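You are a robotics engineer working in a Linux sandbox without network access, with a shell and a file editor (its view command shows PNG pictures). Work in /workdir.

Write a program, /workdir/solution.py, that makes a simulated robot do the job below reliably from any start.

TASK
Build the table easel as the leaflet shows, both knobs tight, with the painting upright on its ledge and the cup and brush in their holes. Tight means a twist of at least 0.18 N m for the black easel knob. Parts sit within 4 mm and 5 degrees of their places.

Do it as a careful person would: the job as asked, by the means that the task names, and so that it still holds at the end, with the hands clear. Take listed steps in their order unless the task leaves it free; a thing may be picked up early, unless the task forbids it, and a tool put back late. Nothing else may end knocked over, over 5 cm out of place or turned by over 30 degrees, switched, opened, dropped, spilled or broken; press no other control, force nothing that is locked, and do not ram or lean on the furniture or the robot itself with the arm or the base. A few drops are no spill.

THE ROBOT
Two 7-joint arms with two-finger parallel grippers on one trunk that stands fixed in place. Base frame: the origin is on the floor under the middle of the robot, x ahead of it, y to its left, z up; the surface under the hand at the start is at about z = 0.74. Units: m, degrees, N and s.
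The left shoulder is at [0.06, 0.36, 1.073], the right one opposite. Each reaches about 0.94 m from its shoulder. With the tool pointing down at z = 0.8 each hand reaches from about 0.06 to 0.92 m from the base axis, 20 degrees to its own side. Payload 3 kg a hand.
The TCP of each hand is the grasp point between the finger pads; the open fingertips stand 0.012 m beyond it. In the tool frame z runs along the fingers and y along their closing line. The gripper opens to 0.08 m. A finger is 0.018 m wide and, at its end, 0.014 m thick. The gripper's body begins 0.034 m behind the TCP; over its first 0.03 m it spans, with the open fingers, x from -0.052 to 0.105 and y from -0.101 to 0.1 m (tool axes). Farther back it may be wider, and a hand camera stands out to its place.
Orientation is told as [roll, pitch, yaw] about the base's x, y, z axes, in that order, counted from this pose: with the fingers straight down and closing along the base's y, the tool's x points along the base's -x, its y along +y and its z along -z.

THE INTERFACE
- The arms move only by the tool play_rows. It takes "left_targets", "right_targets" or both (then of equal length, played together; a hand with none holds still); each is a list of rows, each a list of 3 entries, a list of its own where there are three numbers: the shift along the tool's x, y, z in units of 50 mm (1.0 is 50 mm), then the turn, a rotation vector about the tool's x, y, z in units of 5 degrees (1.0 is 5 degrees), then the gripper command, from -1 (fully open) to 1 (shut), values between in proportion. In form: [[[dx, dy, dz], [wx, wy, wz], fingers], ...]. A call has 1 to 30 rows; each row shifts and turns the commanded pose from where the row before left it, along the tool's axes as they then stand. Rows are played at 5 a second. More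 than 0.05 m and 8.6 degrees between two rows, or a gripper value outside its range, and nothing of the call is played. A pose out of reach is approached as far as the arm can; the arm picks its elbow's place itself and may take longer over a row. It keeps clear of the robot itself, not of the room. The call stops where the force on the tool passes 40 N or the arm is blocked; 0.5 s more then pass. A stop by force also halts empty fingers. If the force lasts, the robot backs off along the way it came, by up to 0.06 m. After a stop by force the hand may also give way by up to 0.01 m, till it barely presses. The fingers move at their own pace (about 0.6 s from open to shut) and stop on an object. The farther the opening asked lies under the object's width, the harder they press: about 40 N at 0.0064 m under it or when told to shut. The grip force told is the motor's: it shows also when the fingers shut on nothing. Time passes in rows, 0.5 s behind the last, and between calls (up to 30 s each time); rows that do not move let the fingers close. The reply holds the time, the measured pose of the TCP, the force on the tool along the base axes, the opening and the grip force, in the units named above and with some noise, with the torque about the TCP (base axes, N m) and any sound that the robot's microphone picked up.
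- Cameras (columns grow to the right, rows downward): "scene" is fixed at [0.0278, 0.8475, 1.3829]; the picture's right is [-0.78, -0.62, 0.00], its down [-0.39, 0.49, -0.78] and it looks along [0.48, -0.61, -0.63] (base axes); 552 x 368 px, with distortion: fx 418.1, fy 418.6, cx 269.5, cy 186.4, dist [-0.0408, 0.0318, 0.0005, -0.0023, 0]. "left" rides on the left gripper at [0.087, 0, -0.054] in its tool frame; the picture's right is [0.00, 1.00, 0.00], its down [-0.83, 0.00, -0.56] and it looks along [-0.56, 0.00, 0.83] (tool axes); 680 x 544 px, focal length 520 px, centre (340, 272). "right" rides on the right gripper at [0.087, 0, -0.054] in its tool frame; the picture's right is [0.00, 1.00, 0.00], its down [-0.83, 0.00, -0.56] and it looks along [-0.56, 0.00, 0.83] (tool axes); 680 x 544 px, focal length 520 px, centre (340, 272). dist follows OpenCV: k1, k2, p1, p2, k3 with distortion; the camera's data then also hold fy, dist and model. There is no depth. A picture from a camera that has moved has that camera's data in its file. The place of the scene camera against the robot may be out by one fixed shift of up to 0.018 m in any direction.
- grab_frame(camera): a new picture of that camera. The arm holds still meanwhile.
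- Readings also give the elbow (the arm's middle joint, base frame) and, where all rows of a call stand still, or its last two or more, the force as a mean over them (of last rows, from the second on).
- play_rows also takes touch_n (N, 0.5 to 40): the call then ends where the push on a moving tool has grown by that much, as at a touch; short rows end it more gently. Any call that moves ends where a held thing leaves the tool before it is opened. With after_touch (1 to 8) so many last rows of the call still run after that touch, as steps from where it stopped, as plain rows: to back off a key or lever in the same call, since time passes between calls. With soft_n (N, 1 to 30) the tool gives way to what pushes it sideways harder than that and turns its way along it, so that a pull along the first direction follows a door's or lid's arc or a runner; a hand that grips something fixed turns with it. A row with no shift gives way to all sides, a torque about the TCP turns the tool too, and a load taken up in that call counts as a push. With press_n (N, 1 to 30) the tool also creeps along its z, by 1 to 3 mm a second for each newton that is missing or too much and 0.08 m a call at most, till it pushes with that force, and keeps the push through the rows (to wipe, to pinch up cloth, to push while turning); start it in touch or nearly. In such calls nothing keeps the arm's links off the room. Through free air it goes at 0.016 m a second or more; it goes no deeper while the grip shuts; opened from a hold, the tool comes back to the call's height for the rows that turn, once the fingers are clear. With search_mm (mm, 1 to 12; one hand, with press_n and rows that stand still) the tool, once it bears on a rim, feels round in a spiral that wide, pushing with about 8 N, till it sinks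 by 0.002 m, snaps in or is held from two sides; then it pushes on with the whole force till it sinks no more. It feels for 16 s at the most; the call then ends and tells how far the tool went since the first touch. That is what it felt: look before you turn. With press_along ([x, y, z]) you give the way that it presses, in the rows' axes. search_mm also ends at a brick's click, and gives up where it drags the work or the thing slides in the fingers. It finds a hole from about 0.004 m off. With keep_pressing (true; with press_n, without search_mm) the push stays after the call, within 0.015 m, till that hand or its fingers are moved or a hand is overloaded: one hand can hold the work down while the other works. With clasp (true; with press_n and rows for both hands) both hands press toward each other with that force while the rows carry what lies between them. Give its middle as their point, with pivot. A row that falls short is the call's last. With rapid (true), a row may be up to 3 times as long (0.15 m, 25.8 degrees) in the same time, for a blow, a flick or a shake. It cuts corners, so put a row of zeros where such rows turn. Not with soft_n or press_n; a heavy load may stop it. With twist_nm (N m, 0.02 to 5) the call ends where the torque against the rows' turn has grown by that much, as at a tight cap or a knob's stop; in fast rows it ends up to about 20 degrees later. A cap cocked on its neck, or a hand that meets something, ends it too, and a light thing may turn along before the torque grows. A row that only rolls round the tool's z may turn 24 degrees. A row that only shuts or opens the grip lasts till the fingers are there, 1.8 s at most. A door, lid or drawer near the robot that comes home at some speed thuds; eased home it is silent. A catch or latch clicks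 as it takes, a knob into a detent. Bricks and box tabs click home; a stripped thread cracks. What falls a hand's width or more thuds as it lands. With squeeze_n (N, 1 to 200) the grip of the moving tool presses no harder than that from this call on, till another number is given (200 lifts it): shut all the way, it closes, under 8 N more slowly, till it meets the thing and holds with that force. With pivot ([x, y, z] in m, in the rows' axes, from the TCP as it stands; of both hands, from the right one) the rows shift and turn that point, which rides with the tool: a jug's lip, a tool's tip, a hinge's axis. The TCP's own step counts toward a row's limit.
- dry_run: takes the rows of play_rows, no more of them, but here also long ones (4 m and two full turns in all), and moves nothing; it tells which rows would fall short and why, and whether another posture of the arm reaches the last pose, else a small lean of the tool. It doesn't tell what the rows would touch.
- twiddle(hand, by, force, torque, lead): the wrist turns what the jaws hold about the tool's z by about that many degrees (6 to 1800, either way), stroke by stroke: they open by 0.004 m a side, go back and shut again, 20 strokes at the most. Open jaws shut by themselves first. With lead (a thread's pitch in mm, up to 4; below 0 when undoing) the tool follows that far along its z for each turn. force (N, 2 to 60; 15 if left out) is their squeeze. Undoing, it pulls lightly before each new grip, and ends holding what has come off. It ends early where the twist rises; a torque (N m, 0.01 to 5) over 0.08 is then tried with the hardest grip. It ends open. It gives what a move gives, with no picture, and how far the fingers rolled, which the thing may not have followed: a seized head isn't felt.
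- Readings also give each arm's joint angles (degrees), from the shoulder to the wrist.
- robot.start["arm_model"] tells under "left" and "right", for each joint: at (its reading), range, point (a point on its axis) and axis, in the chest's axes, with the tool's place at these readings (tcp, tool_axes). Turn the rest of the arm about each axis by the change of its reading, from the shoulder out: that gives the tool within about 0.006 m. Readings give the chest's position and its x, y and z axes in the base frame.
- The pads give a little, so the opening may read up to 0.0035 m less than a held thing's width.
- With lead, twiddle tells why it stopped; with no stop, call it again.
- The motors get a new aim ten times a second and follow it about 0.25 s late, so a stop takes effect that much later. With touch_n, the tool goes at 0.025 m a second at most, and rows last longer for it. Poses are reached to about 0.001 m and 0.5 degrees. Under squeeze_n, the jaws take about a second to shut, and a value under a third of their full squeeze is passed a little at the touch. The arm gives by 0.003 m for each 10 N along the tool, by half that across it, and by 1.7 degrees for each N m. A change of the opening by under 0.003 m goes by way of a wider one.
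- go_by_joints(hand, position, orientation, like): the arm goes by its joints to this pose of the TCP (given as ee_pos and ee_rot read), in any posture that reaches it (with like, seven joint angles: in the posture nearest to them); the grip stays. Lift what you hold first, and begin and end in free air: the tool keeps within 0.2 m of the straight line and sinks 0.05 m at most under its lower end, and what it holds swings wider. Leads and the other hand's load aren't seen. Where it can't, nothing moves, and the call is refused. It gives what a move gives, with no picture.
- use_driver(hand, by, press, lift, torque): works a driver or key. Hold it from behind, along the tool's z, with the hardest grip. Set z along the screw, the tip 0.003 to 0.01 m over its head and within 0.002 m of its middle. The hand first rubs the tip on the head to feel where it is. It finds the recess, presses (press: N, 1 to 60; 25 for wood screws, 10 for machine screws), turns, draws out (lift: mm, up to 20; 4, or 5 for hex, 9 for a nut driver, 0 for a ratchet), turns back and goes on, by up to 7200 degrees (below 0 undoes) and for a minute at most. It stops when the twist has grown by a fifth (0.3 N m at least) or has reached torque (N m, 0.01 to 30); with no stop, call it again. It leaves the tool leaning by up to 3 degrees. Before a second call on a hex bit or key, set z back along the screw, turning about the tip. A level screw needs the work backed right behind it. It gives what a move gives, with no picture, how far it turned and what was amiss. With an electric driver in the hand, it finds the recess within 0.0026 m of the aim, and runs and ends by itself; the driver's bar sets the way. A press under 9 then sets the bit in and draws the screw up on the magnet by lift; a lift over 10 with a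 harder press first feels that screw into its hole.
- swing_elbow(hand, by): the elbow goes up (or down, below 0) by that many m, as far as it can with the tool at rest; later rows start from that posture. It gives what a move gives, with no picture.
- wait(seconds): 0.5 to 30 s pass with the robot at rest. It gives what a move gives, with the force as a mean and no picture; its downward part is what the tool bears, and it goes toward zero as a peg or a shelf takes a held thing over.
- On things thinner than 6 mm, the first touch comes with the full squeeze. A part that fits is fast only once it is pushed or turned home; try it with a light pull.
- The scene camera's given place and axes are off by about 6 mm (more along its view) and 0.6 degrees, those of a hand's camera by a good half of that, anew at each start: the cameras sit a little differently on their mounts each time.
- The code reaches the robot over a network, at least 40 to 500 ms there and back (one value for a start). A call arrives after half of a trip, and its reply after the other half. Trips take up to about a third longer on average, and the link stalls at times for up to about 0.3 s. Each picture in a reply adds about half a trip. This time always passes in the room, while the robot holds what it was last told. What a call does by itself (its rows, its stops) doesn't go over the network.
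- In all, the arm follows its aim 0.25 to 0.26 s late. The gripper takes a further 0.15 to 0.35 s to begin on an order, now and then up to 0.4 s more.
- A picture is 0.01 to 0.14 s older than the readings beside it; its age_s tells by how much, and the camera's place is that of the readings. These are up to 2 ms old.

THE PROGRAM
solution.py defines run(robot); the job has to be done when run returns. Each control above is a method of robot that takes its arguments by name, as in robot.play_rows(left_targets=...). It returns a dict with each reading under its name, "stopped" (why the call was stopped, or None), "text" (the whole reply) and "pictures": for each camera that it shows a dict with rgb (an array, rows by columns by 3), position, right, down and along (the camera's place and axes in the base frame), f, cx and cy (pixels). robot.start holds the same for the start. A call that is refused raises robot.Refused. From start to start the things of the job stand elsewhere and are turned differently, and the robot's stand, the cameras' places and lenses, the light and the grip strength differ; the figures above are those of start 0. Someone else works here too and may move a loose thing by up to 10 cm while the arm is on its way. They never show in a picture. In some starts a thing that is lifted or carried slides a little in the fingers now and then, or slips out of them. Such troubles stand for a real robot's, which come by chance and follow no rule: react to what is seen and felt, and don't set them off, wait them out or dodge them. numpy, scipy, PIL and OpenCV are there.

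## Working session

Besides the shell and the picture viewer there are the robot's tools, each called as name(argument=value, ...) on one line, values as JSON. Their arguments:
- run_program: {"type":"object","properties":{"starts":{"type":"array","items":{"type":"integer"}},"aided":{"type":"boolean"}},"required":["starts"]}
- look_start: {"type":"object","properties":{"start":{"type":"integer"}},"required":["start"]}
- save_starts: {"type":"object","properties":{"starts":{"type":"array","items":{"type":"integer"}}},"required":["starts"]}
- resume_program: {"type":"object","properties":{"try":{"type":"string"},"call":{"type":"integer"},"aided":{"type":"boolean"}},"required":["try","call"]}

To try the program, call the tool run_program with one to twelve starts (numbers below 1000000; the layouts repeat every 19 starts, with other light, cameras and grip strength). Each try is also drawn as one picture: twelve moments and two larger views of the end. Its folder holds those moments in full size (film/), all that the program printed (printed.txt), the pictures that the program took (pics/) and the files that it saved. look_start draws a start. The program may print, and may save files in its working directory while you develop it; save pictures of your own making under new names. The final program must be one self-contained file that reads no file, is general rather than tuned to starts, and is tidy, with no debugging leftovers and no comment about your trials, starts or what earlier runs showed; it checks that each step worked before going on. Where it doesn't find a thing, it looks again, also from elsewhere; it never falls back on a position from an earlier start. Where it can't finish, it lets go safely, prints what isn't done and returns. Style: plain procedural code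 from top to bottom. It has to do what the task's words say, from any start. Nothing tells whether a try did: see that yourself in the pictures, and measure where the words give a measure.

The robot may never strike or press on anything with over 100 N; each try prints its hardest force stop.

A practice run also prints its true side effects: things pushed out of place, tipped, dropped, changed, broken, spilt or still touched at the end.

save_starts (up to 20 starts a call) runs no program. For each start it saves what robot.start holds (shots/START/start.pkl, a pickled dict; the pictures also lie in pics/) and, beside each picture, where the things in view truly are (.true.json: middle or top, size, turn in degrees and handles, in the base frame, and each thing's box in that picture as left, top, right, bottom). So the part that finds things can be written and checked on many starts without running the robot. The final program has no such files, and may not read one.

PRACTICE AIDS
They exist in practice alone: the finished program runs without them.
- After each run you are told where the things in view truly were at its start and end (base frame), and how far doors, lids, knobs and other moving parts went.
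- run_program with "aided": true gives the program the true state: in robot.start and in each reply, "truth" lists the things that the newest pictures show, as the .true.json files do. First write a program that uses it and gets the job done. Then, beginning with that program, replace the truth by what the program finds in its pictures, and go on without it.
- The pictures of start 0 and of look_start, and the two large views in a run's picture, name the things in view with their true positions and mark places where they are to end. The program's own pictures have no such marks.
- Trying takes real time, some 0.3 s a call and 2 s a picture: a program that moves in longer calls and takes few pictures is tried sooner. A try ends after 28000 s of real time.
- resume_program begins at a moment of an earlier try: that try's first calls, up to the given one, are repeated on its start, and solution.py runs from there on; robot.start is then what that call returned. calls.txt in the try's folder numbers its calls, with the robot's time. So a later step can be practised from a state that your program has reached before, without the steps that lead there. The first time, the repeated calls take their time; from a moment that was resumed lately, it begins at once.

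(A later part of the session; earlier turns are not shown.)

```bash
cd /workdir && cat src/10_geometry.py src/15_hand.py src/20_kit.py
```

```text
"""Builds the table easel: finds the parts with the hand cameras, then follows the leaflet step by step."""
import itertools

import cv2
import numpy as np
from scipy.spatial import ConvexHull
from scipy.spatial.transform import Rotation

MM = 0.001
X, Y, Z = np.eye(3)
HANDS = ("left", "right")


# ---------------------------------------------------------------- frames

def turn(axis, degrees):
    return Rotation.from_rotvec(np.asarray(axis, float) * np.radians(degrees)).as_matrix()


def frame(position=(0, 0, 0), rotation=None):
    pose = np.eye(4)
    pose[:3, 3] = position
    if rotation is not None:
        pose[:3, :3] = rotation
    return pose


def frame_mm(x, y, z, rotation=None):
    return frame(np.array([x, y, z]) * MM, rotation)


def inverse(pose):
    return frame(-pose[:3, :3].T @ pose[:3, 3], pose[:3, :3].T)


def apply(pose, points):
    return np.asarray(points) @ pose[:3, :3].T + pose[:3, 3]


def shifted(pose, by):
    return frame(pose[:3, 3] + by, pose[:3, :3])


def unit(vectors):
    return vectors / np.maximum(np.linalg.norm(vectors, axis=-1, keepdims=True), 1e-12)


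def turn_between(first, second):
    """Rotation vector (base axes, radians) that takes the first pose's axes to the second's."""
    return Rotation.from_matrix(second[:3, :3] @ first[:3, :3].T).as_rotvec()


def gap(first, second):
    """Distance (m) and angle (degrees) between two poses."""
    return np.linalg.norm(first[:3, 3] - second[:3, 3]), np.degrees(np.linalg.norm(turn_between(first, second)))


def small_move(step):
    return frame(step[:3], Rotation.from_rotvec(step[3:]).as_matrix())


def align(source, target):
    """The shortest rotation that takes one direction to another."""
    axis = np.cross(source, target)
    return turn(unit(axis), np.degrees(np.arctan2(np.linalg.norm(axis), source @ target)))


def yaw_of(direction):
    return np.degrees(np.arctan2(direction[1], direction[0]))


def wrap(degrees):
    return (degrees + 180) % 360 - 180


# ---------------------------------------------------------------- shapes (given in mm, kept in m)

def solid(corners, edges=None):
    corners = np.asarray(corners, float) * MM
    planes = np.unique(ConvexHull(corners).equations.round(7) + 0.0, axis=0)
    middle = (corners.min(0) + corners.max(0)) / 2
    return {"planes": planes, "corners": corners, "middle": middle,
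            "radius": np.linalg.norm(corners - middle, axis=1).max(),
            "edges": [(corners[a], corners[b]) for a, b in edges or []]}


def prism(outline, axis, low, high, sharp=True):
    """A convex outline in the two other axes, drawn out along one axis."""
    n = len(outline)
    corners = [np.insert(np.array(point, float), axis, level) for level in (low, high) for point in outline]
    edges = [(i + k, (i + 1) % n + k) for i in range(n) for k in (0, n)] + [(i, i + n) for i in range(n)]
    return solid(corners, edges if sharp else None)


def box(x0, x1, y0, y1, z0, z1, sharp=True):
    return prism([(x0, y0), (x1, y0), (x1, y1), (x0, y1)], 2, z0, z1, sharp)


def circle(radius, count):
    angles = np.arange(count) * 2 * np.pi / count
    return radius * np.column_stack([np.cos(angles), np.sin(angles)])


def cylinder(radius, z0, z1, x=0.0):
    return prism(circle(radius, 12) + (x, 0), 2, z0, z1, sharp=False)


def rectangle(x, y, z, width, depth):
    corners = [np.array([x + a * width / 2, y + b * depth / 2, z]) * MM for a, b in ((-1, -1), (1, -1), (1, 1), (-1, 1))]
    return [(corners[i], corners[(i + 1) % 4]) for i in range(4)]


def depth_in(piece, points):
    """Signed distance of points from a convex piece; negative inside."""
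    return (points @ piece["planes"][:, :3].T + piece["planes"][:, 3]).max(-1)


def along_line(start, end, spacing):
    count = max(1, int(round(np.linalg.norm(end - start) / spacing)))
    return start + ((np.arange(count) + 0.5) / count)[:, None] * (end - start)


def skin_of(piece, spacing):
    """Points that cover the surface of a convex piece."""
    corners = piece["corners"]
    points = []
    for a, b, c in corners[ConvexHull(corners).simplices]:
        count = int(max(np.linalg.norm(b - a), np.linalg.norm(c - a), np.linalg.norm(c - b)) / spacing * 2) + 1
        i, j = np.nonzero(np.add.outer(np.arange(count + 1), np.arange(count + 1)) <= count)
        points.append(a + np.outer(i / count, b - a) + np.outer(j / count, c - a))
    points = np.vstack([corners] + points)
    first = np.unique(np.round(points / spacing).astype(int), axis=0, return_index=True)[1]
    return points[np.union1d(first, np.arange(len(corners)))]


def shape(solids, lines=(), rings=(), rods=(), spacing=2.0):
    """A part's model: convex pieces, and points on the edges that a camera can see.

    rings are (centre, axis, radius); rods are (z0, z1, radius0, radius1, x) along the part's z.
    """
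    spacing *= MM
    points, tangents = [np.zeros((0, 3))], [np.zeros((0, 3))]
    for start, end in [edge for piece in solids for edge in piece["edges"]]:
        run, tangent = along_line(start, end, spacing), unit(end - start)
        around = circle(0.2 * MM, 16) @ turn(Z, 7)[:2, :2] @ align(Z, tangent)[:, :2].T if tangent[2] > -0.99 else \
            circle(0.2 * MM, 16) @ turn(Z, 7)[:2, :2] @ np.eye(3)[:2]
        filled = np.min([depth_in(piece, run[:, None] + around) for piece in solids], axis=0) < 0
        run = run[~np.isin(filled.sum(1), (8, 16))]
        points.append(run)
        tangents.append(np.tile(tangent, (len(run), 1)))
    for start, end in lines:
        points.append(along_line(start, end, min(spacing, 2 * MM)))
        tangents.append(np.tile(unit(end - start), (len(points[-1]), 1)))
    for centre, axis, radius in rings:
        spokes = circle(1, max(12, int(2 * np.pi * radius / 1.5))) @ align(Z, axis)[:, :2].T
        points.append((np.array(centre) + radius * spokes) * MM)
        tangents.append(np.cross(axis, spokes))
    flanks = [along_line(np.array([x, 0, z0, r0]) * MM, np.array([x, 0, z1, r1]) * MM, 1.5 * MM) for z0, z1, r0, r1, x in rods]
    corners = np.vstack([piece["corners"] for piece in solids])
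    return {"solids": solids, "points": np.vstack(points), "tangents": np.vstack(tangents),
            "flanks": np.vstack([np.zeros((0, 4))] + flanks), "corners": corners,
            "middle": (corners.min(0) + corners.max(0)) / 2,
            "skin": np.vstack([skin_of(piece, 6 * MM) for piece in solids])}



# ---------------------------------------------------------------- the robot's own shape (tool frame) and reach

DOWN = np.diag([-1.0, 1.0, -1.0])
FINGER = [box(-9, 9, 0, 14, -14, 12), prism([(1, -14), (14, -14), (26, -30), (26, -36), (1, -36)], 0, -10.5, 10.5)]
PALM = [prism([(-20, -34), (20, -34), (31, -75), (31, -105), (-31, -105), (-31, -75)], 1, -102, 102),
        box(-52, -20, -16, 16, -90, -45),
        prism([(28, -98), (80, -60), (99, -50), (112, -72), (95, -90), (28, -114)], 1, -17, 17),
        cylinder(46, -215, -105)]
FINGER_SKIN = np.vstack([skin_of(piece, 5 * MM) for piece in FINGER])
PALM_SKIN = np.vstack([skin_of(piece, 9 * MM) for piece in PALM])
LINK = [cylinder(65, -40, 400)]
LINK_RADIUS = 0.062
EASY_POSTURE = np.array([0, -10, 0, 110, 0, 70, -45.0])
COMFORT = [(-110, -75, -70, 34, -100, 0, -360), (110, 100, 70, 170, 100, 180, 360)]

state = {}


def finger_poses(width):
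    return [frame(rotation=turn(Z, angle)) @ frame((0, width / 2, 0)) for angle in (0, 180)]


def arm_chain(hand, angles):
    """For rows of joint angles: a point on each joint's axis, the axes, and the tool's poses."""
    model = state["arm"][hand]
    rotation, shift = np.tile(np.eye(3), (len(angles), 1, 1)), np.zeros((len(angles), 3))
    points, axes = [], []
    for joint in range(7):
        points.append(rotation @ model["point"][joint] + shift)
        axes.append(rotation @ model["axis"][joint])
        step = Rotation.from_rotvec(axes[-1] * np.radians(angles[:, joint] - model["at"][joint])[:, None]).as_matrix()
        rotation, shift = step @ rotation, np.einsum("nij,nj->ni", step, shift - points[-1]) + points[-1]
    poses = np.tile(np.eye(4), (len(angles), 1, 1))
    poses[:, :3, :3], poses[:, :3, 3] = rotation, shift
    return np.stack(points, 1), np.stack(axes, 1), poses @ model["tool"]


def wrist_roll(hand, poses):
    """The tool's spin about the vertical, counted within the wrist's range, and the last joint's angle for it."""
    quaternion = Rotation.from_matrix(poses[..., :3, :3] @ DOWN).as_quat()
    spin = np.degrees(2 * np.arctan2(quaternion[..., 2], quaternion[..., 3]))
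    bearing = yaw_of((poses[..., :3, 3] - state["arm"][hand]["point"][0]).T)
    side = 1 if hand == "left" else -1
    roll = wrap(side * (spin - bearing) - EASY_POSTURE[6]) + EASY_POSTURE[6]
    return bearing + side * roll, roll


def postures(hand, poses):
    """For tool poses: the joints' points, how many degrees the joints have to spare (below zero: out of reach), and their angles."""
    low, high = state["arm"][hand]["range"].T
    angles = np.tile(EASY_POSTURE, (len(poses), 1))
    angles[:, 6] = wrist_roll(hand, poses)[1]
    for round_number in range(24):
        points, axes, tools = arm_chain(hand, angles)
        twist = Rotation.from_matrix(poses[:, :3, :3] @ tools[:, :3, :3].transpose(0, 2, 1)).as_rotvec()
        miss = np.hstack([poses[:, :3, 3] - tools[:, :3, 3], 0.3 * twist])
        rates = np.concatenate([np.cross(axes, tools[:, None, :3, 3] - points), 0.3 * axes], axis=2)
        pull = np.radians(EASY_POSTURE - angles) * (1, 1, 1, 1, 1, 1, 0) * (0.3 if round_number < 16 else 0)
        wanted = miss - np.einsum("njk,nj->nk", rates, pull)
        normal = rates.transpose(0, 2, 1) @ rates + 4e-4 * np.eye(6)
        change = pull + (rates @ np.linalg.solve(normal, wanted[..., None]))[..., 0]
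        angles = angles + np.degrees(change / np.maximum(1, np.abs(change).max(1, keepdims=True) / 0.35))
    spare = np.minimum(angles - np.maximum(low, COMFORT[0]), np.minimum(high, COMFORT[1]) - angles).min(1)
    return points, np.where(np.linalg.norm(miss, axis=1) < MM, spare, -90), angles


def link_points(points, poses):
    """Points along the forearm and wrist, from the joints' points and the tool's poses."""
    elbow, wrist, roll = points[:, 3], points[:, 4], poses[:, :3, 3] - 0.21 * poses[:, :3, 2]
    return np.stack([elbow + share * (wrist - elbow) for share in np.linspace(0, 1, 9)] + [(wrist + roll) / 2], 1)

# ---------------------------------------------------------------- the kit
# Axes of every part as it sits in the easel: x to the right, y to the back, z up.

def tray(width, depth, holders):
    """An open tray; holders are (x, y, width, depth, height)."""
    x, y = width / 2, depth / 2
    rims = [box(-x, x, -y, 4 - y, 0, 10), box(-x, x, y - 4, y, 0, 10), box(-x, 4 - x, -y, y, 0, 10), box(x - 4, x, -y, y, 0, 10)]
    blocks = [box(u - w / 2, u + w / 2, v - d / 2, v + d / 2, 6, 6 + h) for u, v, w, d, h in holders]
    return shape([box(-x, x, -y, y, 0, 6)] + rims + blocks, spacing=5)


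SHAPES = {
    "small_tray": tray(290, 330, [(x, y, 16, 16, 12) for x in (-85, -5) for y in (-5, 40, 85)] + [(x, 135, 14, 14, 20) for x in (-77, -13)]
                       + [(x, 20, 19, 38, 11) for x in (70, 115)] + [(100, 125, 17, 17, 20)] + [(x, -61, 14, 19, 3) for x in (-96, 6)]),
    "long_tray": tray(290, 280, [(0, y, 240, 8, 6) for y in (-55, 55)]),
    "leaflet": shape([box(-218, 218, 0, 30, -1, 0, sharp=False), prism([(0, 0), (200, 0), (165, 300)], 0, -218, 218)], spacing=8),
    "base": shape([box(-118, 118, -88, 88, 0, 26)],
                  lines=[edge for x in (-85, 85) for edge in rectangle(x, 22, 26, 20.8, 24.8) + rectangle(x, 57, 26, 11, 31)],
                  rings=[((-95, -62, 26), Z, 4.35), ((80, -58, 26), Z, 20.8)], spacing=4),
    "upright": shape([box(-10, 4.5, -12, 12, 0, 198), box(4.5, 10, -12, 12, 0, 73), box(4.5, 10, -12, -3.65, 73, 198),
                      box(4.5, 10, 3.65, 12, 73, 198), cylinder(2.5, 198, 217, -2.75)],
                     rings=[((x, 0, 56), X, 3.4) for x in (-10, 10)], rods=[(199, 215, 2.5, 2.5, -2.75)], spacing=2.5),
    "brace": shape([prism([(0, 0), (45, 0), (45, 8), (11, 33), (0, 33)], 0, -5, 5), box(-5, 5, 8, 38, -14, 0)], spacing=1.5),
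    "peg": shape([cylinder(7, -22, 0), cylinder(3, 0, 20)], rings=[((0, 0, -22), Z, 6.5), ((0, 0, 0), Z, 6.8), ((0, 0, 20), Z, 2.2)],
                 rods=[(-20, -1, 7, 7, 0), (1, 18.5, 3, 3, 0)]),
    "ledge": shape([box(-112, 112, -46, -13, 0, 13), box(-74, 74, -13, 13, 0, 13), box(-112, -96, -13, 13, 0, 13),
                    box(96, 112, -13, 13, 0, 13), box(-112, 112, 13, 21, 0, 34), box(-112, 112, -46, -40, 13, 21)], spacing=3),
    "slat": shape([box(-80, 80, -3, 3, 0, 39)], spacing=2.5),
    "rail": shape([box(-104, 104, -14, 14, 0, 12)], rings=[((x, 0, z), Z, 4) for x in (-87.75, 87.75) for z in (0, 12)], spacing=2.5),
    "knob": shape([cylinder(13.5, 0, 14)], rings=[((0, 0, z), Z, r) for z in (0, 14) for r in (13.3, 3)], rods=[(1, 10, 13.5, 13.5, 0)]),
    "painting": shape([box(-52.5, 52.5, -2, 2, 0, 150)], spacing=2.5),
    "cup": shape([cylinder(20, 0, 34)], rings=[((0, 0, 0), Z, 20), ((0, 0, 34), Z, 20), ((0, 0, 34), Z, 17)], rods=[(1, 33, 20, 20, 0)]),
    "brush": shape([cylinder(4, 0, 154)], rods=[(0, 130, 4, 4, 0)]),
}


HOLES = [(-85, 22, 17), (85, 22, 17), (-85, 57, 17), (85, 57, 17), (-95, -62, 6), (80, -58, 23)]
MORTISE = 20
FOOT = 26 - MORTISE
PEG_LEVEL = FOOT + 56
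SHELF = PEG_LEVEL + 7 + 13
TOP = FOOT + 198


def place(pose, entry, on=(), way=-Z, drop=0):
    """A part's place on the base: its pose, how far before that it enters, the uprights that guide it,
    which way it goes in, and how far it may slide by itself."""
    return {"pose": pose, "entry": entry * MM, "on": ["upright " + side for side in on], "way": way, "drop": drop * MM}


# The leaflet's steps, in their order.
PLACES = {
    "upright left": place(frame_mm(-85, 22, FOOT), MORTISE),
    "upright right": place(frame_mm(85, 22, FOOT, turn(Z, 180)), MORTISE),
    "brace left": place(frame_mm(-85, 34, 26), 14),
    "brace right": place(frame_mm(85, 34, 26), 14),
    "peg left": place(frame_mm(-95, 22, PEG_LEVEL, turn(Y, 90)), 20, ["left"], X),
    "peg right": place(frame_mm(95, 22, PEG_LEVEL, turn(Y, -90)), 20, ["right"], -X),
    "ledge placed": place(frame_mm(0, 22, SHELF - 13), TOP - SHELF + 13, HANDS, drop=42),
    "slat low": place(frame_mm(0, 22, SHELF), TOP - SHELF, HANDS, drop=42),
    "slat middle": place(frame_mm(0, 22, SHELF + 39), TOP - SHELF - 39, HANDS, drop=54),
    "slat high": place(frame_mm(0, 22, SHELF + 78), TOP - SHELF - 78, HANDS, drop=12),
    "rail placed": place(frame_mm(0, 22, TOP), 19, HANDS),
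    "knob left": place(frame_mm(-87.75, 22, TOP + 12), 7, ["left"]),
    "knob right": place(frame_mm(87.75, 22, TOP + 12), 7, ["right"]),
    "painting placed": place(frame_mm(0, -14, SHELF), 9),
    "brush placed": place(frame_mm(-95, -62, 6), 20),
    "cup placed": place(frame_mm(80, -58, 16), 10),
}
```

```bash
cd /workdir && cat src/30_fit.py src/32_colour.py src/35_room.py
```

```text
# ---------------------------------------------------------------- fitting a model to pictures

def given_pose(picture):
    axes = np.column_stack([picture["right"], picture["down"], picture["along"]])
    return frame(picture["position"], Rotation.from_matrix(axes).as_matrix())


def blank_view(hand, pose, width, mate):
    """The view of a hand's camera at a tool pose; mate is the other arm's bodies."""
    picture = state["lens"][hand]
    return {"hand": hand, "given": pose @ state["bracket"][hand], "tool": pose, "f": picture["f"],
            "centre": np.array([picture["cx"], picture["cy"]]) - 0.5, "size": np.shape(picture["rgb"])[1::-1], "opening": width,
            "screens": [(pose @ finger, FINGER, 1.5 * MM) for finger in finger_poses(width)] + [(*body, 3 * MM) for body in mate]}


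def tool_pose(reply, hand):
    angles = Rotation.from_euler("xyz", reply[hand + "_ee_rot"], degrees=True).as_matrix()
    return frame(reply[hand + "_ee_pos"], angles @ DOWN)


def camera_of(view):
    return view["given"] @ state["mount"][view["hand"]]


def project(view, points):
    local = apply(inverse(camera_of(view)), points)
    return local[..., :2] / np.maximum(local[..., 2:], 1e-4) * view["f"] + view["centre"], local


def in_picture(view, pixels, local, border=3):
    return (local[..., 2] > 0.02) & (pixels > border).all(-1) & (pixels + border < view["size"]).all(-1)


def hidden(eye, points, bodies):
    """Which points are hidden from the eye by (pose, pieces, growth) bodies."""
    blocked = np.zeros(len(points), bool)
    for pose, pieces, growth in bodies:
        back = inverse(pose)
        start = apply(back, eye)
        rays = apply(back, points) - start
        length = np.linalg.norm(rays, axis=1)
        for piece in pieces:
            offset = piece["middle"] - start
            near = offset @ offset - (rays @ offset / length) ** 2 < (piece["radius"] + abs(growth)) ** 2
            near = np.nonzero(near & ~blocked)[0]
            if len(near):
                normals = piece["planes"][:, :3]
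                rate = rays[near] @ normals.T
                cross = (growth - normals @ start - piece["planes"][:, 3]) / np.where(rate == 0, 1e-12, rate)
                enter = np.maximum(np.where(rate < 0, cross, 0).max(1), 0)
                blocked[near] = enter < np.minimum(np.where(rate >= 0, cross, 1).min(1), 1)
    return blocked


def visible_edges(view, parts, others):
    """Edge points and tangents (base frame) of (kind, pose) parts that this view shows."""
    eye = camera_of(view)[:3, 3]
    points, tangents, spacing = [], [], []
    for kind, pose in parts:
        model = SHAPES[kind]
        points.append(apply(pose, model["points"]))
        tangents.append(model["tangents"] @ pose[:3, :3].T)
        if len(model["flanks"]):
            local = apply(inverse(pose), eye)
            facing = unit(local * (1, 1, 0))
            axis, radius = model["flanks"][:, :3], model["flanks"][:, 3:]
            sine = np.minimum(radius / max(np.hypot(*local[:2]), 1e-6), 1)
            for side in (-1, 1):
                spoke = sine * facing + side * np.sqrt(1 - sine ** 2) * np.cross(Z, facing)
                points.append(apply(pose, axis + radius * spoke)[sine[:, 0] < 0.9])
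                tangents.append(np.tile(pose[:3, 2], (len(points[-1]), 1)))
    points, tangents = np.vstack(points), np.vstack(tangents)
    keep = in_picture(view, *project(view, points)) & (np.abs((unit(points - eye) * tangents).sum(1)) < 0.985)
    points, tangents = points[keep], tangents[keep]
    bodies = [(pose, SHAPES[kind]["solids"], -0.15 * MM) for kind, pose in list(parts) + list(others)]
    keep = ~hidden(eye, points, bodies + view["screens"])
    return points[keep], tangents[keep]


def edge_courses(view, points, tangents):
    """For edge points: pixel, direction in the picture, pixels moved across the edge per metre, and weight."""
    pixels, local = project(view, points)
    ahead = project(view, points + tangents * 0.5 * MM)[0] - pixels
    across = unit(ahead)[:, ::-1] * (1, -1)
    gain = np.column_stack([across, -(across * local[:, :2]).sum(1) / local[:, 2]]) * (view["f"] / local[:, 2:])
    return pixels, unit(ahead), gain @ camera_of(view)[:3, :3].T, np.minimum(1, np.linalg.norm(ahead, axis=1))


def edge_profiles(view, pixels, along, reach):
    """Contrast across each edge point at half-pixel steps."""
    across = along[:, ::-1] * (1, -1)
    steps = np.arange(-2 * reach - 1, 2 * reach + 2) / 2
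    tones = 0
    for offset in (-1.5, 0, 1.5):
        grid = (pixels[:, None] + steps[:, None] * across[:, None] + offset * along[:, None]).astype(np.float32)
        tones = tones + cv2.remap(view["tone"], grid, None, cv2.INTER_LINEAR, borderMode=cv2.BORDER_REPLICATE) / 3
    slope = tones[:, 2:] - tones[:, :-2]
    grey = slope.mean(-1, keepdims=True)
    return np.sqrt(grey[..., 0] ** 2 + 3 * ((slope - grey) ** 2).sum(-1))


def edge_peaks(contrast):
    """Sub-pixel places and strengths of the contrast peaks of each profile."""
    left, middle, right = contrast[:, :-2], contrast[:, 1:-1], contrast[:, 2:]
    is_peak = (middle >= left) & (middle > right) & (middle > 0.07)
    fine = 0.5 * (left - right) / np.minimum(left - 2 * middle + right, -1e-6)
    places = (np.arange(middle.shape[1]) - (middle.shape[1] - 1) / 2 + np.clip(fine, -1, 1)) / 2
    return places, np.where(is_peak, middle ** 2 / (middle ** 2 + 0.25 ** 2), 0)


def twist_rates(points, gain, pivot):
    local, gain = apply(inverse(pivot), points), gain @ pivot[:3, :3]
    return np.hstack([gain, np.cross(local, gain)])


def best_start(contrast, rates, weight, spread):
    """Searches the whole prior for the move that puts the edge points on the most contrast."""
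    rng = np.random.default_rng(0)
    pick = rng.permutation(len(rates))[:350]
    score = (contrast[pick] / (contrast[pick] + 0.4) * weight[pick, None]).astype(np.float32)
    rates, middle = rates[pick], (contrast.shape[1] - 1) / 2
    steps = np.vstack([np.zeros(6), rng.normal(size=(2500, 6)) * spread])
    for blur in (4.0, 2.5, 1.5, 1.0, 0.7):
        soft = cv2.GaussianBlur(score, (0, 0), sigmaX=blur, sigmaY=0.01)
        soft[:, [0, -1]] = 0
        index = np.clip(steps @ rates.T * 2 + middle + 0.5, 0, 2 * middle).astype(int)
        value = soft[np.arange(len(pick)), index].sum(1) / weight[pick].sum() - 0.004 * ((steps / spread) ** 2).sum(1)
        best = steps[np.argsort(-value)[:40]]
        scatter = np.linalg.inv(rates.T @ rates / len(pick) / (0.35 * blur) ** 2 + np.diag(4 / spread ** 2))
        steps = np.vstack([best, np.repeat(best, 25, 0) + rng.normal(size=(1000, 6)) @ np.linalg.cholesky(scatter).T])
    return best[0]


def spread_of(shift_mm, turn_degrees):
    return np.r_[np.ones(3) * shift_mm * MM, np.radians(np.ones(3) * turn_degrees)]


def fit(parts, views, pivot, spread, others=(), calibrate=False, search=True):
    """Moves rigidly joined (kind, pose) parts until their edges lie on those in the views.

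    spread is how far they may be off, along and about the pivot's axes. With calibrate the cameras' mounts are
    fitted too. Returns the move (base frame), the share of edge points that match, and the remaining uncertainty.
    """
    step = np.zeros(6)
    hands = [hand for hand in HANDS if calibrate and any(view["hand"] == hand for view in views)]
    prior = np.concatenate([spread] + [spread_of(4, 0.5)] * len(hands))
    stages = ([None] if search else []) + ([8.0, 5.0, 3.0] if calibrate else []) + [2.0, 1.2, 0.8]
    for scale in stages:
        move = pivot @ small_move(step) @ inverse(pivot)
        placed = [(kind, move @ pose) for kind, pose in parts]
        reach = 36 if scale is None else int(2.5 * scale + 3)
        contrast, rates, weight = [], [], []
        for view in views:
            points, tangents = visible_edges(view, placed, others)
            if len(points):
                pixels, along, gain, share = edge_courses(view, points, tangents)
                mounts = [-twist_rates(points, gain, camera_of(view)) * (hand == view["hand"]) for hand in hands]
                contrast.append(edge_profiles(view, pixels, along, reach))
                rates.append(np.hstack([twist_rates(points, gain, shifted(pivot, pivot[:3, :3] @ step[:3]))] + mounts))
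                weight.append(share)
        if sum(map(len, weight)) < 12:
            return np.eye(4), 0.0, spread
        contrast, rates, weight = np.vstack(contrast), np.vstack(rates), np.concatenate(weight)
        if scale is None:
            step = best_start(contrast, rates[:, :6], weight, spread)
            continue
        places, strength = edge_peaks(contrast)
        so_far = np.concatenate([step] + [np.r_[state["mount"][hand][:3, 3], turn_between(np.eye(4), state["mount"][hand])] for hand in hands])
        change = np.zeros(len(prior))
        for _ in range(8):
            miss = places - (rates @ change)[:, None]
            match = strength * np.exp(-0.5 * (miss / scale) ** 2)
            chosen = np.arange(len(miss)), match.argmax(1)
            trust = match[chosen] * weight / max(1.0, 0.5 * scale) ** 2 * min(1.0, 300 / weight.sum()) ** 0.5
            normal = rates.T @ (rates * trust[:, None]) + np.diag(prior ** -2)
            change = np.linalg.solve(normal, rates.T @ (trust * places[chosen]) - so_far / prior ** 2)
        step = np.r_[step[:3] + change[:3], (Rotation.from_rotvec(change[3:6]) * Rotation.from_rotvec(step[3:])).as_rotvec()]
        for i, hand in enumerate(hands):
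            state["mount"][hand] = state["mount"][hand] @ small_move(change[6 * i + 6:6 * i + 12])
    quality = (weight * (match[chosen] > 0.2)).sum() / weight.sum()
    return pivot @ small_move(step) @ inverse(pivot), quality, np.sqrt(np.diag(np.linalg.inv(normal)))[:6]



# ---------------------------------------------------------------- colours and maps

# Red over green, blue over green and lightness (logarithms), each counted from the table's colour, and their spreads.
COLOURS = {
    "table": ((0, 0, -0.1), (0.035, 0.035, 0.45)),
    "grey": ((0.11, 0.12, -0.28), (0.045, 0.04, 0.22)),
    "black": ((0.13, 0.10, -0.95), (0.07, 0.06, 0.3)),
    "pale": ((0.33, -0.26, 0.0), (0.09, 0.09, 0.35)),
    "dark": ((0.42, -0.08, -0.62), (0.09, 0.08, 0.3)),
    "red": ((1.05, 0.0, -0.45), (0.25, 0.12, 0.35)),
    "teal": ((-0.6, 0.1, -0.65), (0.3, 0.1, 0.5)),
    "purple": ((0.6, 0.8, -0.6), (0.25, 0.27, 0.35)),
    "white": ((0.12, 0.07, 0.35), (0.05, 0.06, 0.18)),
    "paint": ((0.2, -0.85, -0.15), (0.4, 0.28, 0.35)),
}
CELL = 2 * MM
MAP_CORNER = np.array([0.16, -0.70])
MAP_SIZE = (820, 430)


def colour_shares(view):
    """For each colour, how surely each pixel has it."""
    if "shares" not in view:
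        logs = np.log(cv2.GaussianBlur(view["rgb"], (0, 0), 0.8) + 5)
        tints = np.dstack([logs[..., 0] - logs[..., 1], logs[..., 2] - logs[..., 1], logs.mean(-1)])
        sample = tints[::6, ::6].reshape(-1, 3)
        sample = sample[(sample[:, 2] > 3.9) & (sample[:, 1] - sample[:, 0] > -0.3)]
        greenness = -sample[:, :2].sum(1)
        table = np.median(sample[greenness > np.percentile(greenness, 90)], axis=0)
        for _ in range(4):
            table = np.median(sample[np.linalg.norm(sample[:, :2] - table[:2], axis=1) < 0.06], axis=0)
        tints -= table
        odds = {name: np.exp(-0.5 * (((tints - np.float32(mean)) / np.float32(spread)) ** 2).sum(-1)) for name, (mean, spread) in COLOURS.items()}
        total = sum(odds.values()) + 2e-4
        shares = view["shares"] = {name: value / total for name, value in odds.items()}
        dimmer = cv2.morphologyEx(cv2.GaussianBlur(tints[..., 2], (0, 0), 1.5), cv2.MORPH_BLACKHAT, np.ones((61, 61), np.uint8))
        shares["dim"] = (shares["grey"] + shares["black"]) * np.clip(dimmer / 0.45, 0, 1)
    return view["shares"]


def open_pixels(view):
    """Which pixels are not covered by the hand's own fingers."""
    free = np.ones(view["rgb"].shape[:2], np.float32)
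    for pose, pieces, _ in view["screens"][:2]:
        outline = cv2.convexHull(project(view, apply(pose, np.vstack([piece["corners"] for piece in pieces])))[0].astype(np.int32))
        cv2.fillConvexPoly(free, outline, 0)
        cv2.polylines(free, [outline], True, 0, 60)
    return free


def colour_map(views, colours, height):
    """A plan of one level: the share of the views that see one of the colours there (rows: x, columns: y)."""
    total, count = 0, 0
    for view in views:
        pixels, local = project(view, np.array([(*MAP_CORNER + CELL * np.array(step), height) for step in ((0, 1), (1, 0), (0, 0))]))
        lens = np.array([[view["f"], 0, view["centre"][0]], [0, view["f"], view["centre"][1]], [0, 0, 1]])
        warp = lens @ (local - np.array([[1], [1], [0]]) * local[2]).T
        free = view["free"] = view["free"] if "free" in view else open_pixels(view)
        layers = np.dstack([sum(colour_shares(view)[name] for name in colours) * free, free])
        plan = cv2.warpPerspective(layers, warp, MAP_SIZE, flags=cv2.INTER_LINEAR | cv2.WARP_INVERSE_MAP)
        ahead = warp[2, 0] * np.arange(MAP_SIZE[0]) + warp[2, 1] * np.arange(MAP_SIZE[1])[:, None] + warp[2, 2] > 0
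        total, count = total + plan[..., 0] * ahead, count + plan[..., 1] * ahead
    return (total / np.maximum(count, 0.5)).astype(np.float32)


# ---------------------------------------------------------------- keeping clear

def kind_of(name):
    return name.split()[0]


def parts_now(without=()):
    """(kind, pose) of every known thing, also of those in a hand."""
    held = {name: tool(hand) @ grip for hand, (name, grip) in state["held"].items()}
    return [(kind_of(name), pose) for name, pose in {**state["poses"], **held}.items() if name not in without]


def bodies_of(parts):
    return [(pose, SHAPES[kind]["solids"]) for kind, pose in parts]


def hand_bodies(pose, width):
    return [(pose, PALM)] + [(pose @ finger, FINGER) for finger in finger_poses(width)]


def arm_bodies(hand, pose=None):
    """The bodies of an arm as it stands, or as it would stand at a tool pose."""
    points = (arm_chain(hand, joints(hand)[None]) if pose is None else postures(hand, pose[None]))[0][0]
    links = [(frame(points[a], align(Z, unit(points[b] - points[a]))), LINK) for a, b in ((1, 3), (3, 4))]
    return links + hand_bodies(tool(hand) if pose is None else pose, opening(hand))


def other(hand):
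    return HANDS[1 - HANDS.index(hand)]


def distances(bodies, points, limit):
    """How far each point is from the table and the (pose, pieces) bodies, up to limit."""
    flat = points.reshape(-1, 3)
    columns = np.ascontiguousarray(flat.T)
    nearest = np.minimum(columns[2] - state["table"], limit)
    for pose, pieces in bodies:
        corners = apply(pose, np.vstack([piece["corners"] for piece in pieces]))
        low, high = corners.min(0) - limit, corners.max(0) + limit
        near = np.nonzero(columns[2] < high[2])[0]
        for axis in (1, 0, 2):
            values = columns[axis, near]
            near = near[(values > low[axis]) & (values < high[axis])]
        if len(near):
            local = apply(inverse(pose), flat[near]).T
            for piece in pieces:
                sides = piece["planes"][:, :3] @ local + piece["planes"][:, 3:]
                away = sides.max(0)
                if len(sides) == 6:
                    away = np.minimum(away, 0) + np.sqrt((np.maximum(sides, 0) ** 2).sum(0))
                nearest[near] = np.minimum(nearest[near], away)
    return nearest.reshape(points.shape[:-1])


def carried(poses, points):
    return points @ poses[:, :3, :3].transpose(0, 2, 1) + poses[:, None, :3, 3]


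def finger_points(width):
    return np.vstack([apply(finger, FINGER_SKIN) for finger in finger_poses(width)])


def finger_room(poses, width, bodies, limit=0.012):
    return distances(bodies, carried(poses, finger_points(width)), limit).min(1)


def palm_room(poses, bodies, limit=0.012):
    return distances(bodies, carried(poses, PALM_SKIN), limit + 4 * MM).min(1) - 4 * MM


def arm_room(hand, poses, bodies, limit=0.012):
    """Spare room of the arm's links at each tool pose; far below zero where a pose is out of reach."""
    points, spare, _ = postures(hand, poses)
    room = distances(bodies, link_points(points, poses), limit + LINK_RADIUS).min(1) - LINK_RADIUS
    return np.minimum(room, (spare - 4) * 0.5 * MM)


def room_along(hand, poses, limit=0.012):
    """Spare room of the whole arm and its load at each pose of a path."""
    poses = np.array(poses)
    load = state["held"].get(hand)
    bodies, mate = bodies_of(parts_now(load[:1] if load else ())), arm_bodies(other(hand))
    room = np.min([finger_room(poses, opening(hand), bodies, limit), palm_room(poses, bodies, limit),
                   arm_room(hand, poses, bodies + mate, limit)], axis=0)
    room = np.minimum(room, distances(mate, carried(poses, PALM_SKIN[::3]), limit + 0.03).min(1) - 0.03)
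    if load:
        skin = apply(load[1], SHAPES[kind_of(load[0])]["skin"])
        room = np.minimum(room, distances(bodies + mate, carried(poses, skin), limit).min(1))
    return room
```

```bash
cd /workdir && cat src/40_motion.py src/50_find.py
```

```text
# ---------------------------------------------------------------- moving

def call(name, **arguments):
    reply = getattr(state["robot"], name)(**arguments)
    state["read"].update(reply)
    note_call(name, arguments, reply)  #DBG
    return reply


def tool(hand):
    return tool_pose(state["read"], hand)


def opening(hand):
    return state["read"][hand + "_grip_width"]


def joints(hand):
    return np.array(state["read"][hand + "_joint angles"], float)


def posed(position, spin=0.0, lean=(0, 0, 0)):
    """A tool pose: fingers down, spun about the vertical, then leaned by a rotation vector (degrees)."""
    return frame(position, turn(lean, 1) @ turn(Z, spin) @ DOWN)


def spin_and_lean(pose):
    lean = align(-Z, pose[:3, 2])
    return yaw_of(lean.T @ -pose[:3, 0]), np.degrees(Rotation.from_matrix(lean).as_rotvec())


def line(hand, start, end, step=0.04, angle=7.0):
    """Poses from start (left out) to end; the tool spins the way round that the wrist allows."""
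    (spin0, lean0), (spin1, lean1) = spin_and_lean(start), spin_and_lean(end)
    spin = wrist_roll(hand, end)[0] - wrist_roll(hand, start)[0]
    spin = wrap(spin1 - spin0) if abs(spin) > 340 else spin
    shift = end[:3, 3] - start[:3, 3]
    count = int(np.ceil(max(np.linalg.norm(shift) / step, np.hypot(abs(spin), 1.2 * np.linalg.norm(lean1 - lean0)) / angle, 1e-6)))
    return [posed(start[:3, 3] + t * shift, spin0 + t * spin, lean0 + t * (lean1 - lean0)) for t in np.arange(1, count + 1) / count]


def rows_to(hand, poses):
    rows = []
    for before, after in zip([state["aim"][hand]] + poses, poses):
        step = inverse(before) @ after
        rows.append([(step[:3, 3] / 0.05).tolist(), (np.degrees(turn_between(np.eye(4), step)) / 5).tolist(), state["grip"][hand]])
    return rows


def play(hand, poses, **options):
    """Plays a list of poses; returns why the arm stopped early, or None."""
    for first in range(0, len(poses), 30):
        part = poses[first:first + 30]
        reply = call("play_rows", **{hand + "_targets": rows_to(hand, part)}, **options)
        if reply["stopped"]:
            state["aim"][hand] = aim_after_stop(hand, [state["aim"][hand]] + part, reply["stopped"])
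            if "left the tool" in reply["stopped"] and hand in state["held"]:
                raise RuntimeError("the " + kind_of(state["held"][hand][0]) + " slipped out of the fingers")
            return reply["stopped"]
        state["aim"][hand] = part[-1]
    return None


def aim_after_stop(hand, poses, reason):
    if "on the row's line" not in reason:
        return tool(hand)
    nearest = min(poses, key=lambda pose: gap(pose, tool(hand))[0])
    way = unit(poses[-1][:3, 3] - poses[0][:3, 3])
    return shifted(nearest, way * (way @ (tool(hand)[:3, 3] - nearest[:3, 3])))


def move(hand, end, step=0.04, angle=7.0, **options):
    return play(hand, line(hand, state["aim"][hand], end, step, angle), **options)


def route(hand, end):
    """The lowest clear way to a pose: up, across and down. Returns its corners and its spare room."""
    start = state["aim"][hand]
    lowest = max(start[2, 3], end[2, 3])
    best = None, -np.inf
    for rise, pull in itertools.product([0, 0.03, 0.07, 0.12, 0.18, 0.25, 0.33], [0, 0.1]):
        above = [shifted(pose, Z * (lowest + rise - pose[2, 3])) for pose in (start, end)]
        tucked = [shifted(pose, pull * unit(state["arm"][hand]["point"][0] - pose[:3, 3]) * (1, 1, 0)) for pose in above]
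        for corners in [[above[0], above[1], end]] if pull == 0 else [[above[0], *tucked, above[1], end], [*tucked, end]]:
            legs = [line(hand, a, b, 0.02, 8) for a, b in zip([start] + corners, corners)]
            poses = np.array(sum(legs, []))
            from_ends = np.min([np.linalg.norm(poses[:, :3, 3] - pose[:3, 3], axis=1) for pose in (start, end)], axis=0)
            room = room_along(hand, poses)
            room = (room + np.where(room > 0, 0.01 * np.clip(1 - from_ends / 0.15, 0, 1), 0)).min()
            if room > best[1]:
                best = corners, room
            if room > 0.01:
                return best
    return best


def travel(hand, end, step=0.04):
    corners, room = route(hand, end)
    if room < 0:
        raise RuntimeError(f"no clear way for the {hand} hand")
    legs = [line(hand, a, b, step) for a, b in zip([state["aim"][hand]] + corners, corners) if max(gap(a, b)) > 1e-5]
    stopped = play(hand, sum(legs, []))
    if stopped or gap(tool(hand), end)[0] > 0.012:
        raise RuntimeError(f"the {hand} hand did not arrive: {stopped or 'out of reach'}")


def park(hand):
    """Takes a hand out of the other's way, and its arm back to the posture that the plans count on."""
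    spot = posed((0.38, 0.55 if hand == "left" else -0.55, 1.16))
    if gap(spot, state["aim"][hand])[0] > 0.01:
        travel(hand, spot)
    easy = postures(hand, spot[None])[2][0]
    if np.abs(joints(hand) - easy).max() > 35:
        call("go_by_joints", hand=hand, position=spot[:3, 3].tolist(), orientation=[0.0, 0.0, 0.0], like=easy.tolist())
        state["aim"][hand] = spot


def settle(hand, goal, within=0.5 * MM):
    """Brings the measured pose of the tool to a goal, which a single move misses by a millimetre or two."""
    for _ in range(4):
        miss, twist = goal[:3, 3] - tool(hand)[:3, 3], turn_between(tool(hand), goal)
        if np.linalg.norm(miss) < within and np.linalg.norm(twist) < within / 0.1:
            return
        gain, aim = 1.0 if np.linalg.norm(miss) + 0.1 * np.linalg.norm(twist) > 3 * MM else 0.55, state["aim"][hand]
        move(hand, frame(aim[:3, 3] + gain * miss, Rotation.from_rotvec(gain * twist).as_matrix() @ aim[:3, :3]), 0.006, 2)


def feel(hand, by, force, step=0.7 * MM):
    """Moves slowly until the push has grown by force; tells whether it has."""
    return nudge(hand, by, step, touch_n=force) is not None


def nudge(hand, by, step=0.02, **options):
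    return move(hand, shifted(state["aim"][hand], by), step, **options)


def set_grip(hand, width, **options):
    state["grip"][hand] = float(np.clip(1 - width / 0.04, -1, 1))
    return play(hand, [state["aim"][hand]], **options)


def look(hand):
    picture = call("grab_frame", camera=hand)["pictures"][hand]
    view = blank_view(hand, given_pose(picture) @ inverse(state["bracket"][hand]), opening(hand), arm_bodies(other(hand)))
    view["rgb"] = np.asarray(picture["rgb"], np.float32)
    view["tone"] = cv2.GaussianBlur(np.sqrt(view["rgb"] + 10), (0, 0), 0.7)
    keep_view(view)  #DBG
    return view


def eye_pose(hand, target, distance, heading, tilt, roll=0.0):
    """The tool pose whose camera looks at a point, tilted from straight down toward a heading and rolled about its view."""
    bracket = state["bracket"][hand]
    rotation = turn(Z, heading) @ turn(Y, np.degrees(np.arccos(bracket[2, 2])) - tilt) @ DOWN @ turn(bracket[:3, 2], roll)
    return frame(target - rotation @ (bracket[:3, 3] + distance * bracket[:3, 2]), rotation)


def start_up(robot):
    state.update(robot=robot, read=dict(robot.start), mount={hand: np.eye(4) for hand in HANDS}, grip={hand: -1.0 for hand in HANDS})
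    state.update(poses={}, held={}, table=0.74, lens=robot.start["pictures"])
    state["aim"] = {hand: tool(hand) for hand in HANDS}
    state["bracket"] = {hand: inverse(tool(hand)) @ given_pose(robot.start["pictures"][hand]) for hand in HANDS}

    chest = frame(robot.start["chest position"], np.array(robot.start["chest axes"]).T)
    state["arm"] = {}
    for hand in HANDS:
        model = robot.start["arm_model"][hand]
        axes = Rotation.from_matrix(np.array(model["tool_axes"]).T).as_matrix()
        state["arm"][hand] = {"at": np.array(model["at"]), "range": np.array(model["range"]), "point": apply(chest, model["point"]),
                              "axis": unit(np.array(model["axis"]) @ chest[:3, :3].T), "tool": chest @ frame(model["tcp"], axes)}


# ---------------------------------------------------------------- finding things

def rest(colours, rotation=None, level=0.5, turns=2, body=None, loose=(0.5, 0.5), support=6, tries=1):
    """How a kind of thing lies about: its colours, its attitude, the share of its height at which it is matched,
    how many ways round its outline looks the same, how many of its pieces count, and how far it may be tipped."""
    return {"colours": colours.split(), "rotation": np.eye(3) if rotation is None else rotation, "level": level,
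            "turns": turns, "body": body, "loose": loose, "support": support * MM, "tries": tries}


RESTS = {
    "base": [rest("pale", level=0.9, support=0, loose=(0.05, 0.05))],
    "small_tray": [rest("grey black red", level=0.3, support=0, turns=4, body=1, loose=(0.1, 0.1))],
    "long_tray": [rest("grey black dark pale", level=0.3, support=0, turns=4, body=1, loose=(0.1, 0.1))],
    "leaflet": [rest("white pale dark black grey", level=0, support=0, body=1, tries=3)],
    "ledge": [rest("dark", level=0.4, support=9, loose=(4, 2))],
    "rail": [rest("dark", level=0.8, support=8, turns=1, loose=(12, 2))],
    "upright": [rest("pale", turn(Y, -90), level=0.9, support=12, body=4)],
    "slat": [rest("pale", level=0.7, turns=1)],
    "painting": [rest("paint white", tries=3)],
    "brace": [rest("dark", body=1)],
    "peg": [rest("red", turn(Y, 90), body=1)],
    "brush": [rest("purple", level=0.4, turns=0, loose=(1, 1))],
    "cup": [rest("teal", level=0.7, support=4, turns=0, loose=(3, 3))],
    "knob": [rest(colour, level=0.7, support=4, turns=0, loose=(10, 10), tries=5) for colour in ("dim", "black")],
}


def to_cells(points):
    return (points[..., :2] - MAP_CORNER)[..., ::-1] / CELL


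def outline_mask(points, size, offset=(0, 0)):
    mask = np.zeros(size, np.uint8)
    cv2.fillConvexPoly(mask, cv2.convexHull(np.round(16 * (points + offset)).astype(np.int32)), 1, shift=4)
    return mask


def table_top(views):
    """Which cells of the map are table."""
    green = (colour_map(views, ["table"], state["table"]) > 0.9).astype(np.uint8)
    green = cv2.morphologyEx(green, cv2.MORPH_OPEN, np.ones((7, 7), np.uint8))
    patches = cv2.findContours(green, cv2.RETR_EXTERNAL, cv2.CHAIN_APPROX_SIMPLE)[0]
    patches = [patch for patch in patches if cv2.contourArea(patch) > 1500]
    return outline_mask(cv2.boxPoints(cv2.minAreaRect(np.vstack(patches))), green.shape)


def guesses(kind, lying, views, allowed):
    """The best matches of a thing's outline with the map of its colours, as (score, pose)."""
    corners = SHAPES[kind]["corners"] @ lying["rotation"].T
    body = np.vstack([piece["corners"] for piece in SHAPES[kind]["solids"][:lying["body"]]]) @ lying["rotation"].T
    middle = (body.min(0) + body.max(0)) / 2 * (1, 1, 0) + corners[:, 2].min() * Z
    floor = state["table"] + lying["support"]
    plan = colour_map(views, lying["colours"], floor + lying["level"] * np.ptp(corners[:, 2]))
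    rows, columns = np.nonzero(allowed)
    radius = int(np.linalg.norm((body - middle)[:, :2], axis=1).max() / CELL) + 7
    yaws = [0] if lying["turns"] == 0 else np.arange(0, 180, np.clip(200 / radius, 3, 12))
    top, left = max(0, rows.min() - 10), max(0, columns.min() - 10)
    plan, scores = (plan * allowed)[top:rows.max() + 10, left:columns.max() + 10], []
    for yaw in yaws:
        inside = outline_mask(((body - middle) @ turn(Z, yaw).T)[:, 1::-1] / CELL, (2 * radius + 1,) * 2, (radius, radius))
        around = cv2.dilate(inside, cv2.getStructuringElement(cv2.MORPH_ELLIPSE, (11, 11))) - cv2.dilate(inside, np.ones((3, 3), np.uint8))
        scores.append(cv2.filter2D(plan, -1, (inside / inside.sum() - 0.8 * around / around.sum()).astype(np.float32), borderType=cv2.BORDER_CONSTANT))
    best, which = np.max(scores, axis=0), np.argmax(scores, axis=0)
    found = []
    for _ in range(lying["tries"]):
        row, column = np.unravel_index(best.argmax(), best.shape)
        pose = frame((*MAP_CORNER + CELL * np.array([row + top, column + left]), floor), turn(Z, yaws[which[row, column]]))
        for quarter in range(max(1, lying["turns"])):
            found.append((best[row, column], pose @ frame(rotation=turn(Z, 360 * quarter / max(1, lying["turns"]))) @ frame(-middle, lying["rotation"])))
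        cv2.circle(best, (int(column), int(row)), max(8, radius // 6), -1, -1)
    return found


def pivot_of(kind, pose):
    """The middle of a thing, with the axes turned about the vertical as the thing is."""
    flat = [axis for axis in pose[:3, :3].T if abs(axis[2]) < 0.75]
    extent = np.ptp(SHAPES[kind]["corners"] @ pose[:3, :3].T @ np.array(flat).T, axis=0)
    return frame(apply(pose, SHAPES[kind]["middle"]), turn(Z, yaw_of(flat[extent.argmax()])))


def refined(kind, pose, views, spread, others, search=True):
    move, quality, _ = fit([(kind, pose)], views, pivot_of(kind, pose), spread, others, search=search)
    return move @ pose, quality


def free_cells(without, trays):
    """The table's cells that no known part covers; trays count as free if asked."""
    allowed = state["top"].copy()
    for kind, pose in parts_now(without):
        if not (trays and "tray" in kind):
            allowed[outline_mask(to_cells(apply(pose, SHAPES[kind]["corners"])), allowed.shape) > 0] = 0
    return allowed


def flower_share(pose, views):
    """How much more paint the views show on the painting's front than on its back."""
    points = apply(pose, np.array([(x, 0, z) for x in np.linspace(-45, 45, 7) for z in np.linspace(30, 140, 7)]) * MM)
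    balance = 0.0
    for view in views:
        pixels, local = project(view, points)
        pixels = pixels[in_picture(view, pixels, local)].astype(int)
        facing = unit(points.mean(0) - camera_of(view)[:3, 3]) @ pose[:3, 1]
        balance += facing * colour_shares(view)["paint"][pixels[:, 1], pixels[:, 0]].sum() / len(points)
    return balance


def search(name, views, within=None):
    """Looks for a thing on the table, or within an outline; returns its pose and how well it matches."""
    kind = kind_of(name)
    others = [part for part in parts_now([name]) if "tray" not in part[0]]
    allowed = free_cells([name], RESTS[kind][0]["support"] > 0)
    if within is not None:
        allowed &= outline_mask(to_cells(within), allowed.shape)
    results = [(0.0, None)]
    for lying in RESTS[kind] if allowed.any() else []:
        spread = spread_of([3, 3, 4 if lying["support"] else 0.5], [*lying["loose"], 2.5])
        for score, pose in guesses(kind, lying, views, allowed):
            if score > 0.1 and (kind != "painting" or flower_share(pose, views) >= 0):
                pose, quality = refined(kind, pose, views, spread, others)
                results.append((quality * score ** 0.5, pose))
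                print("   ", name, round(float(score), 2), round(quality, 2), p6(pose)) if DBG.get("verbose") else 0  #DBG
    value, pose = max(results, key=lambda result: result[0])
    return pose, value
```

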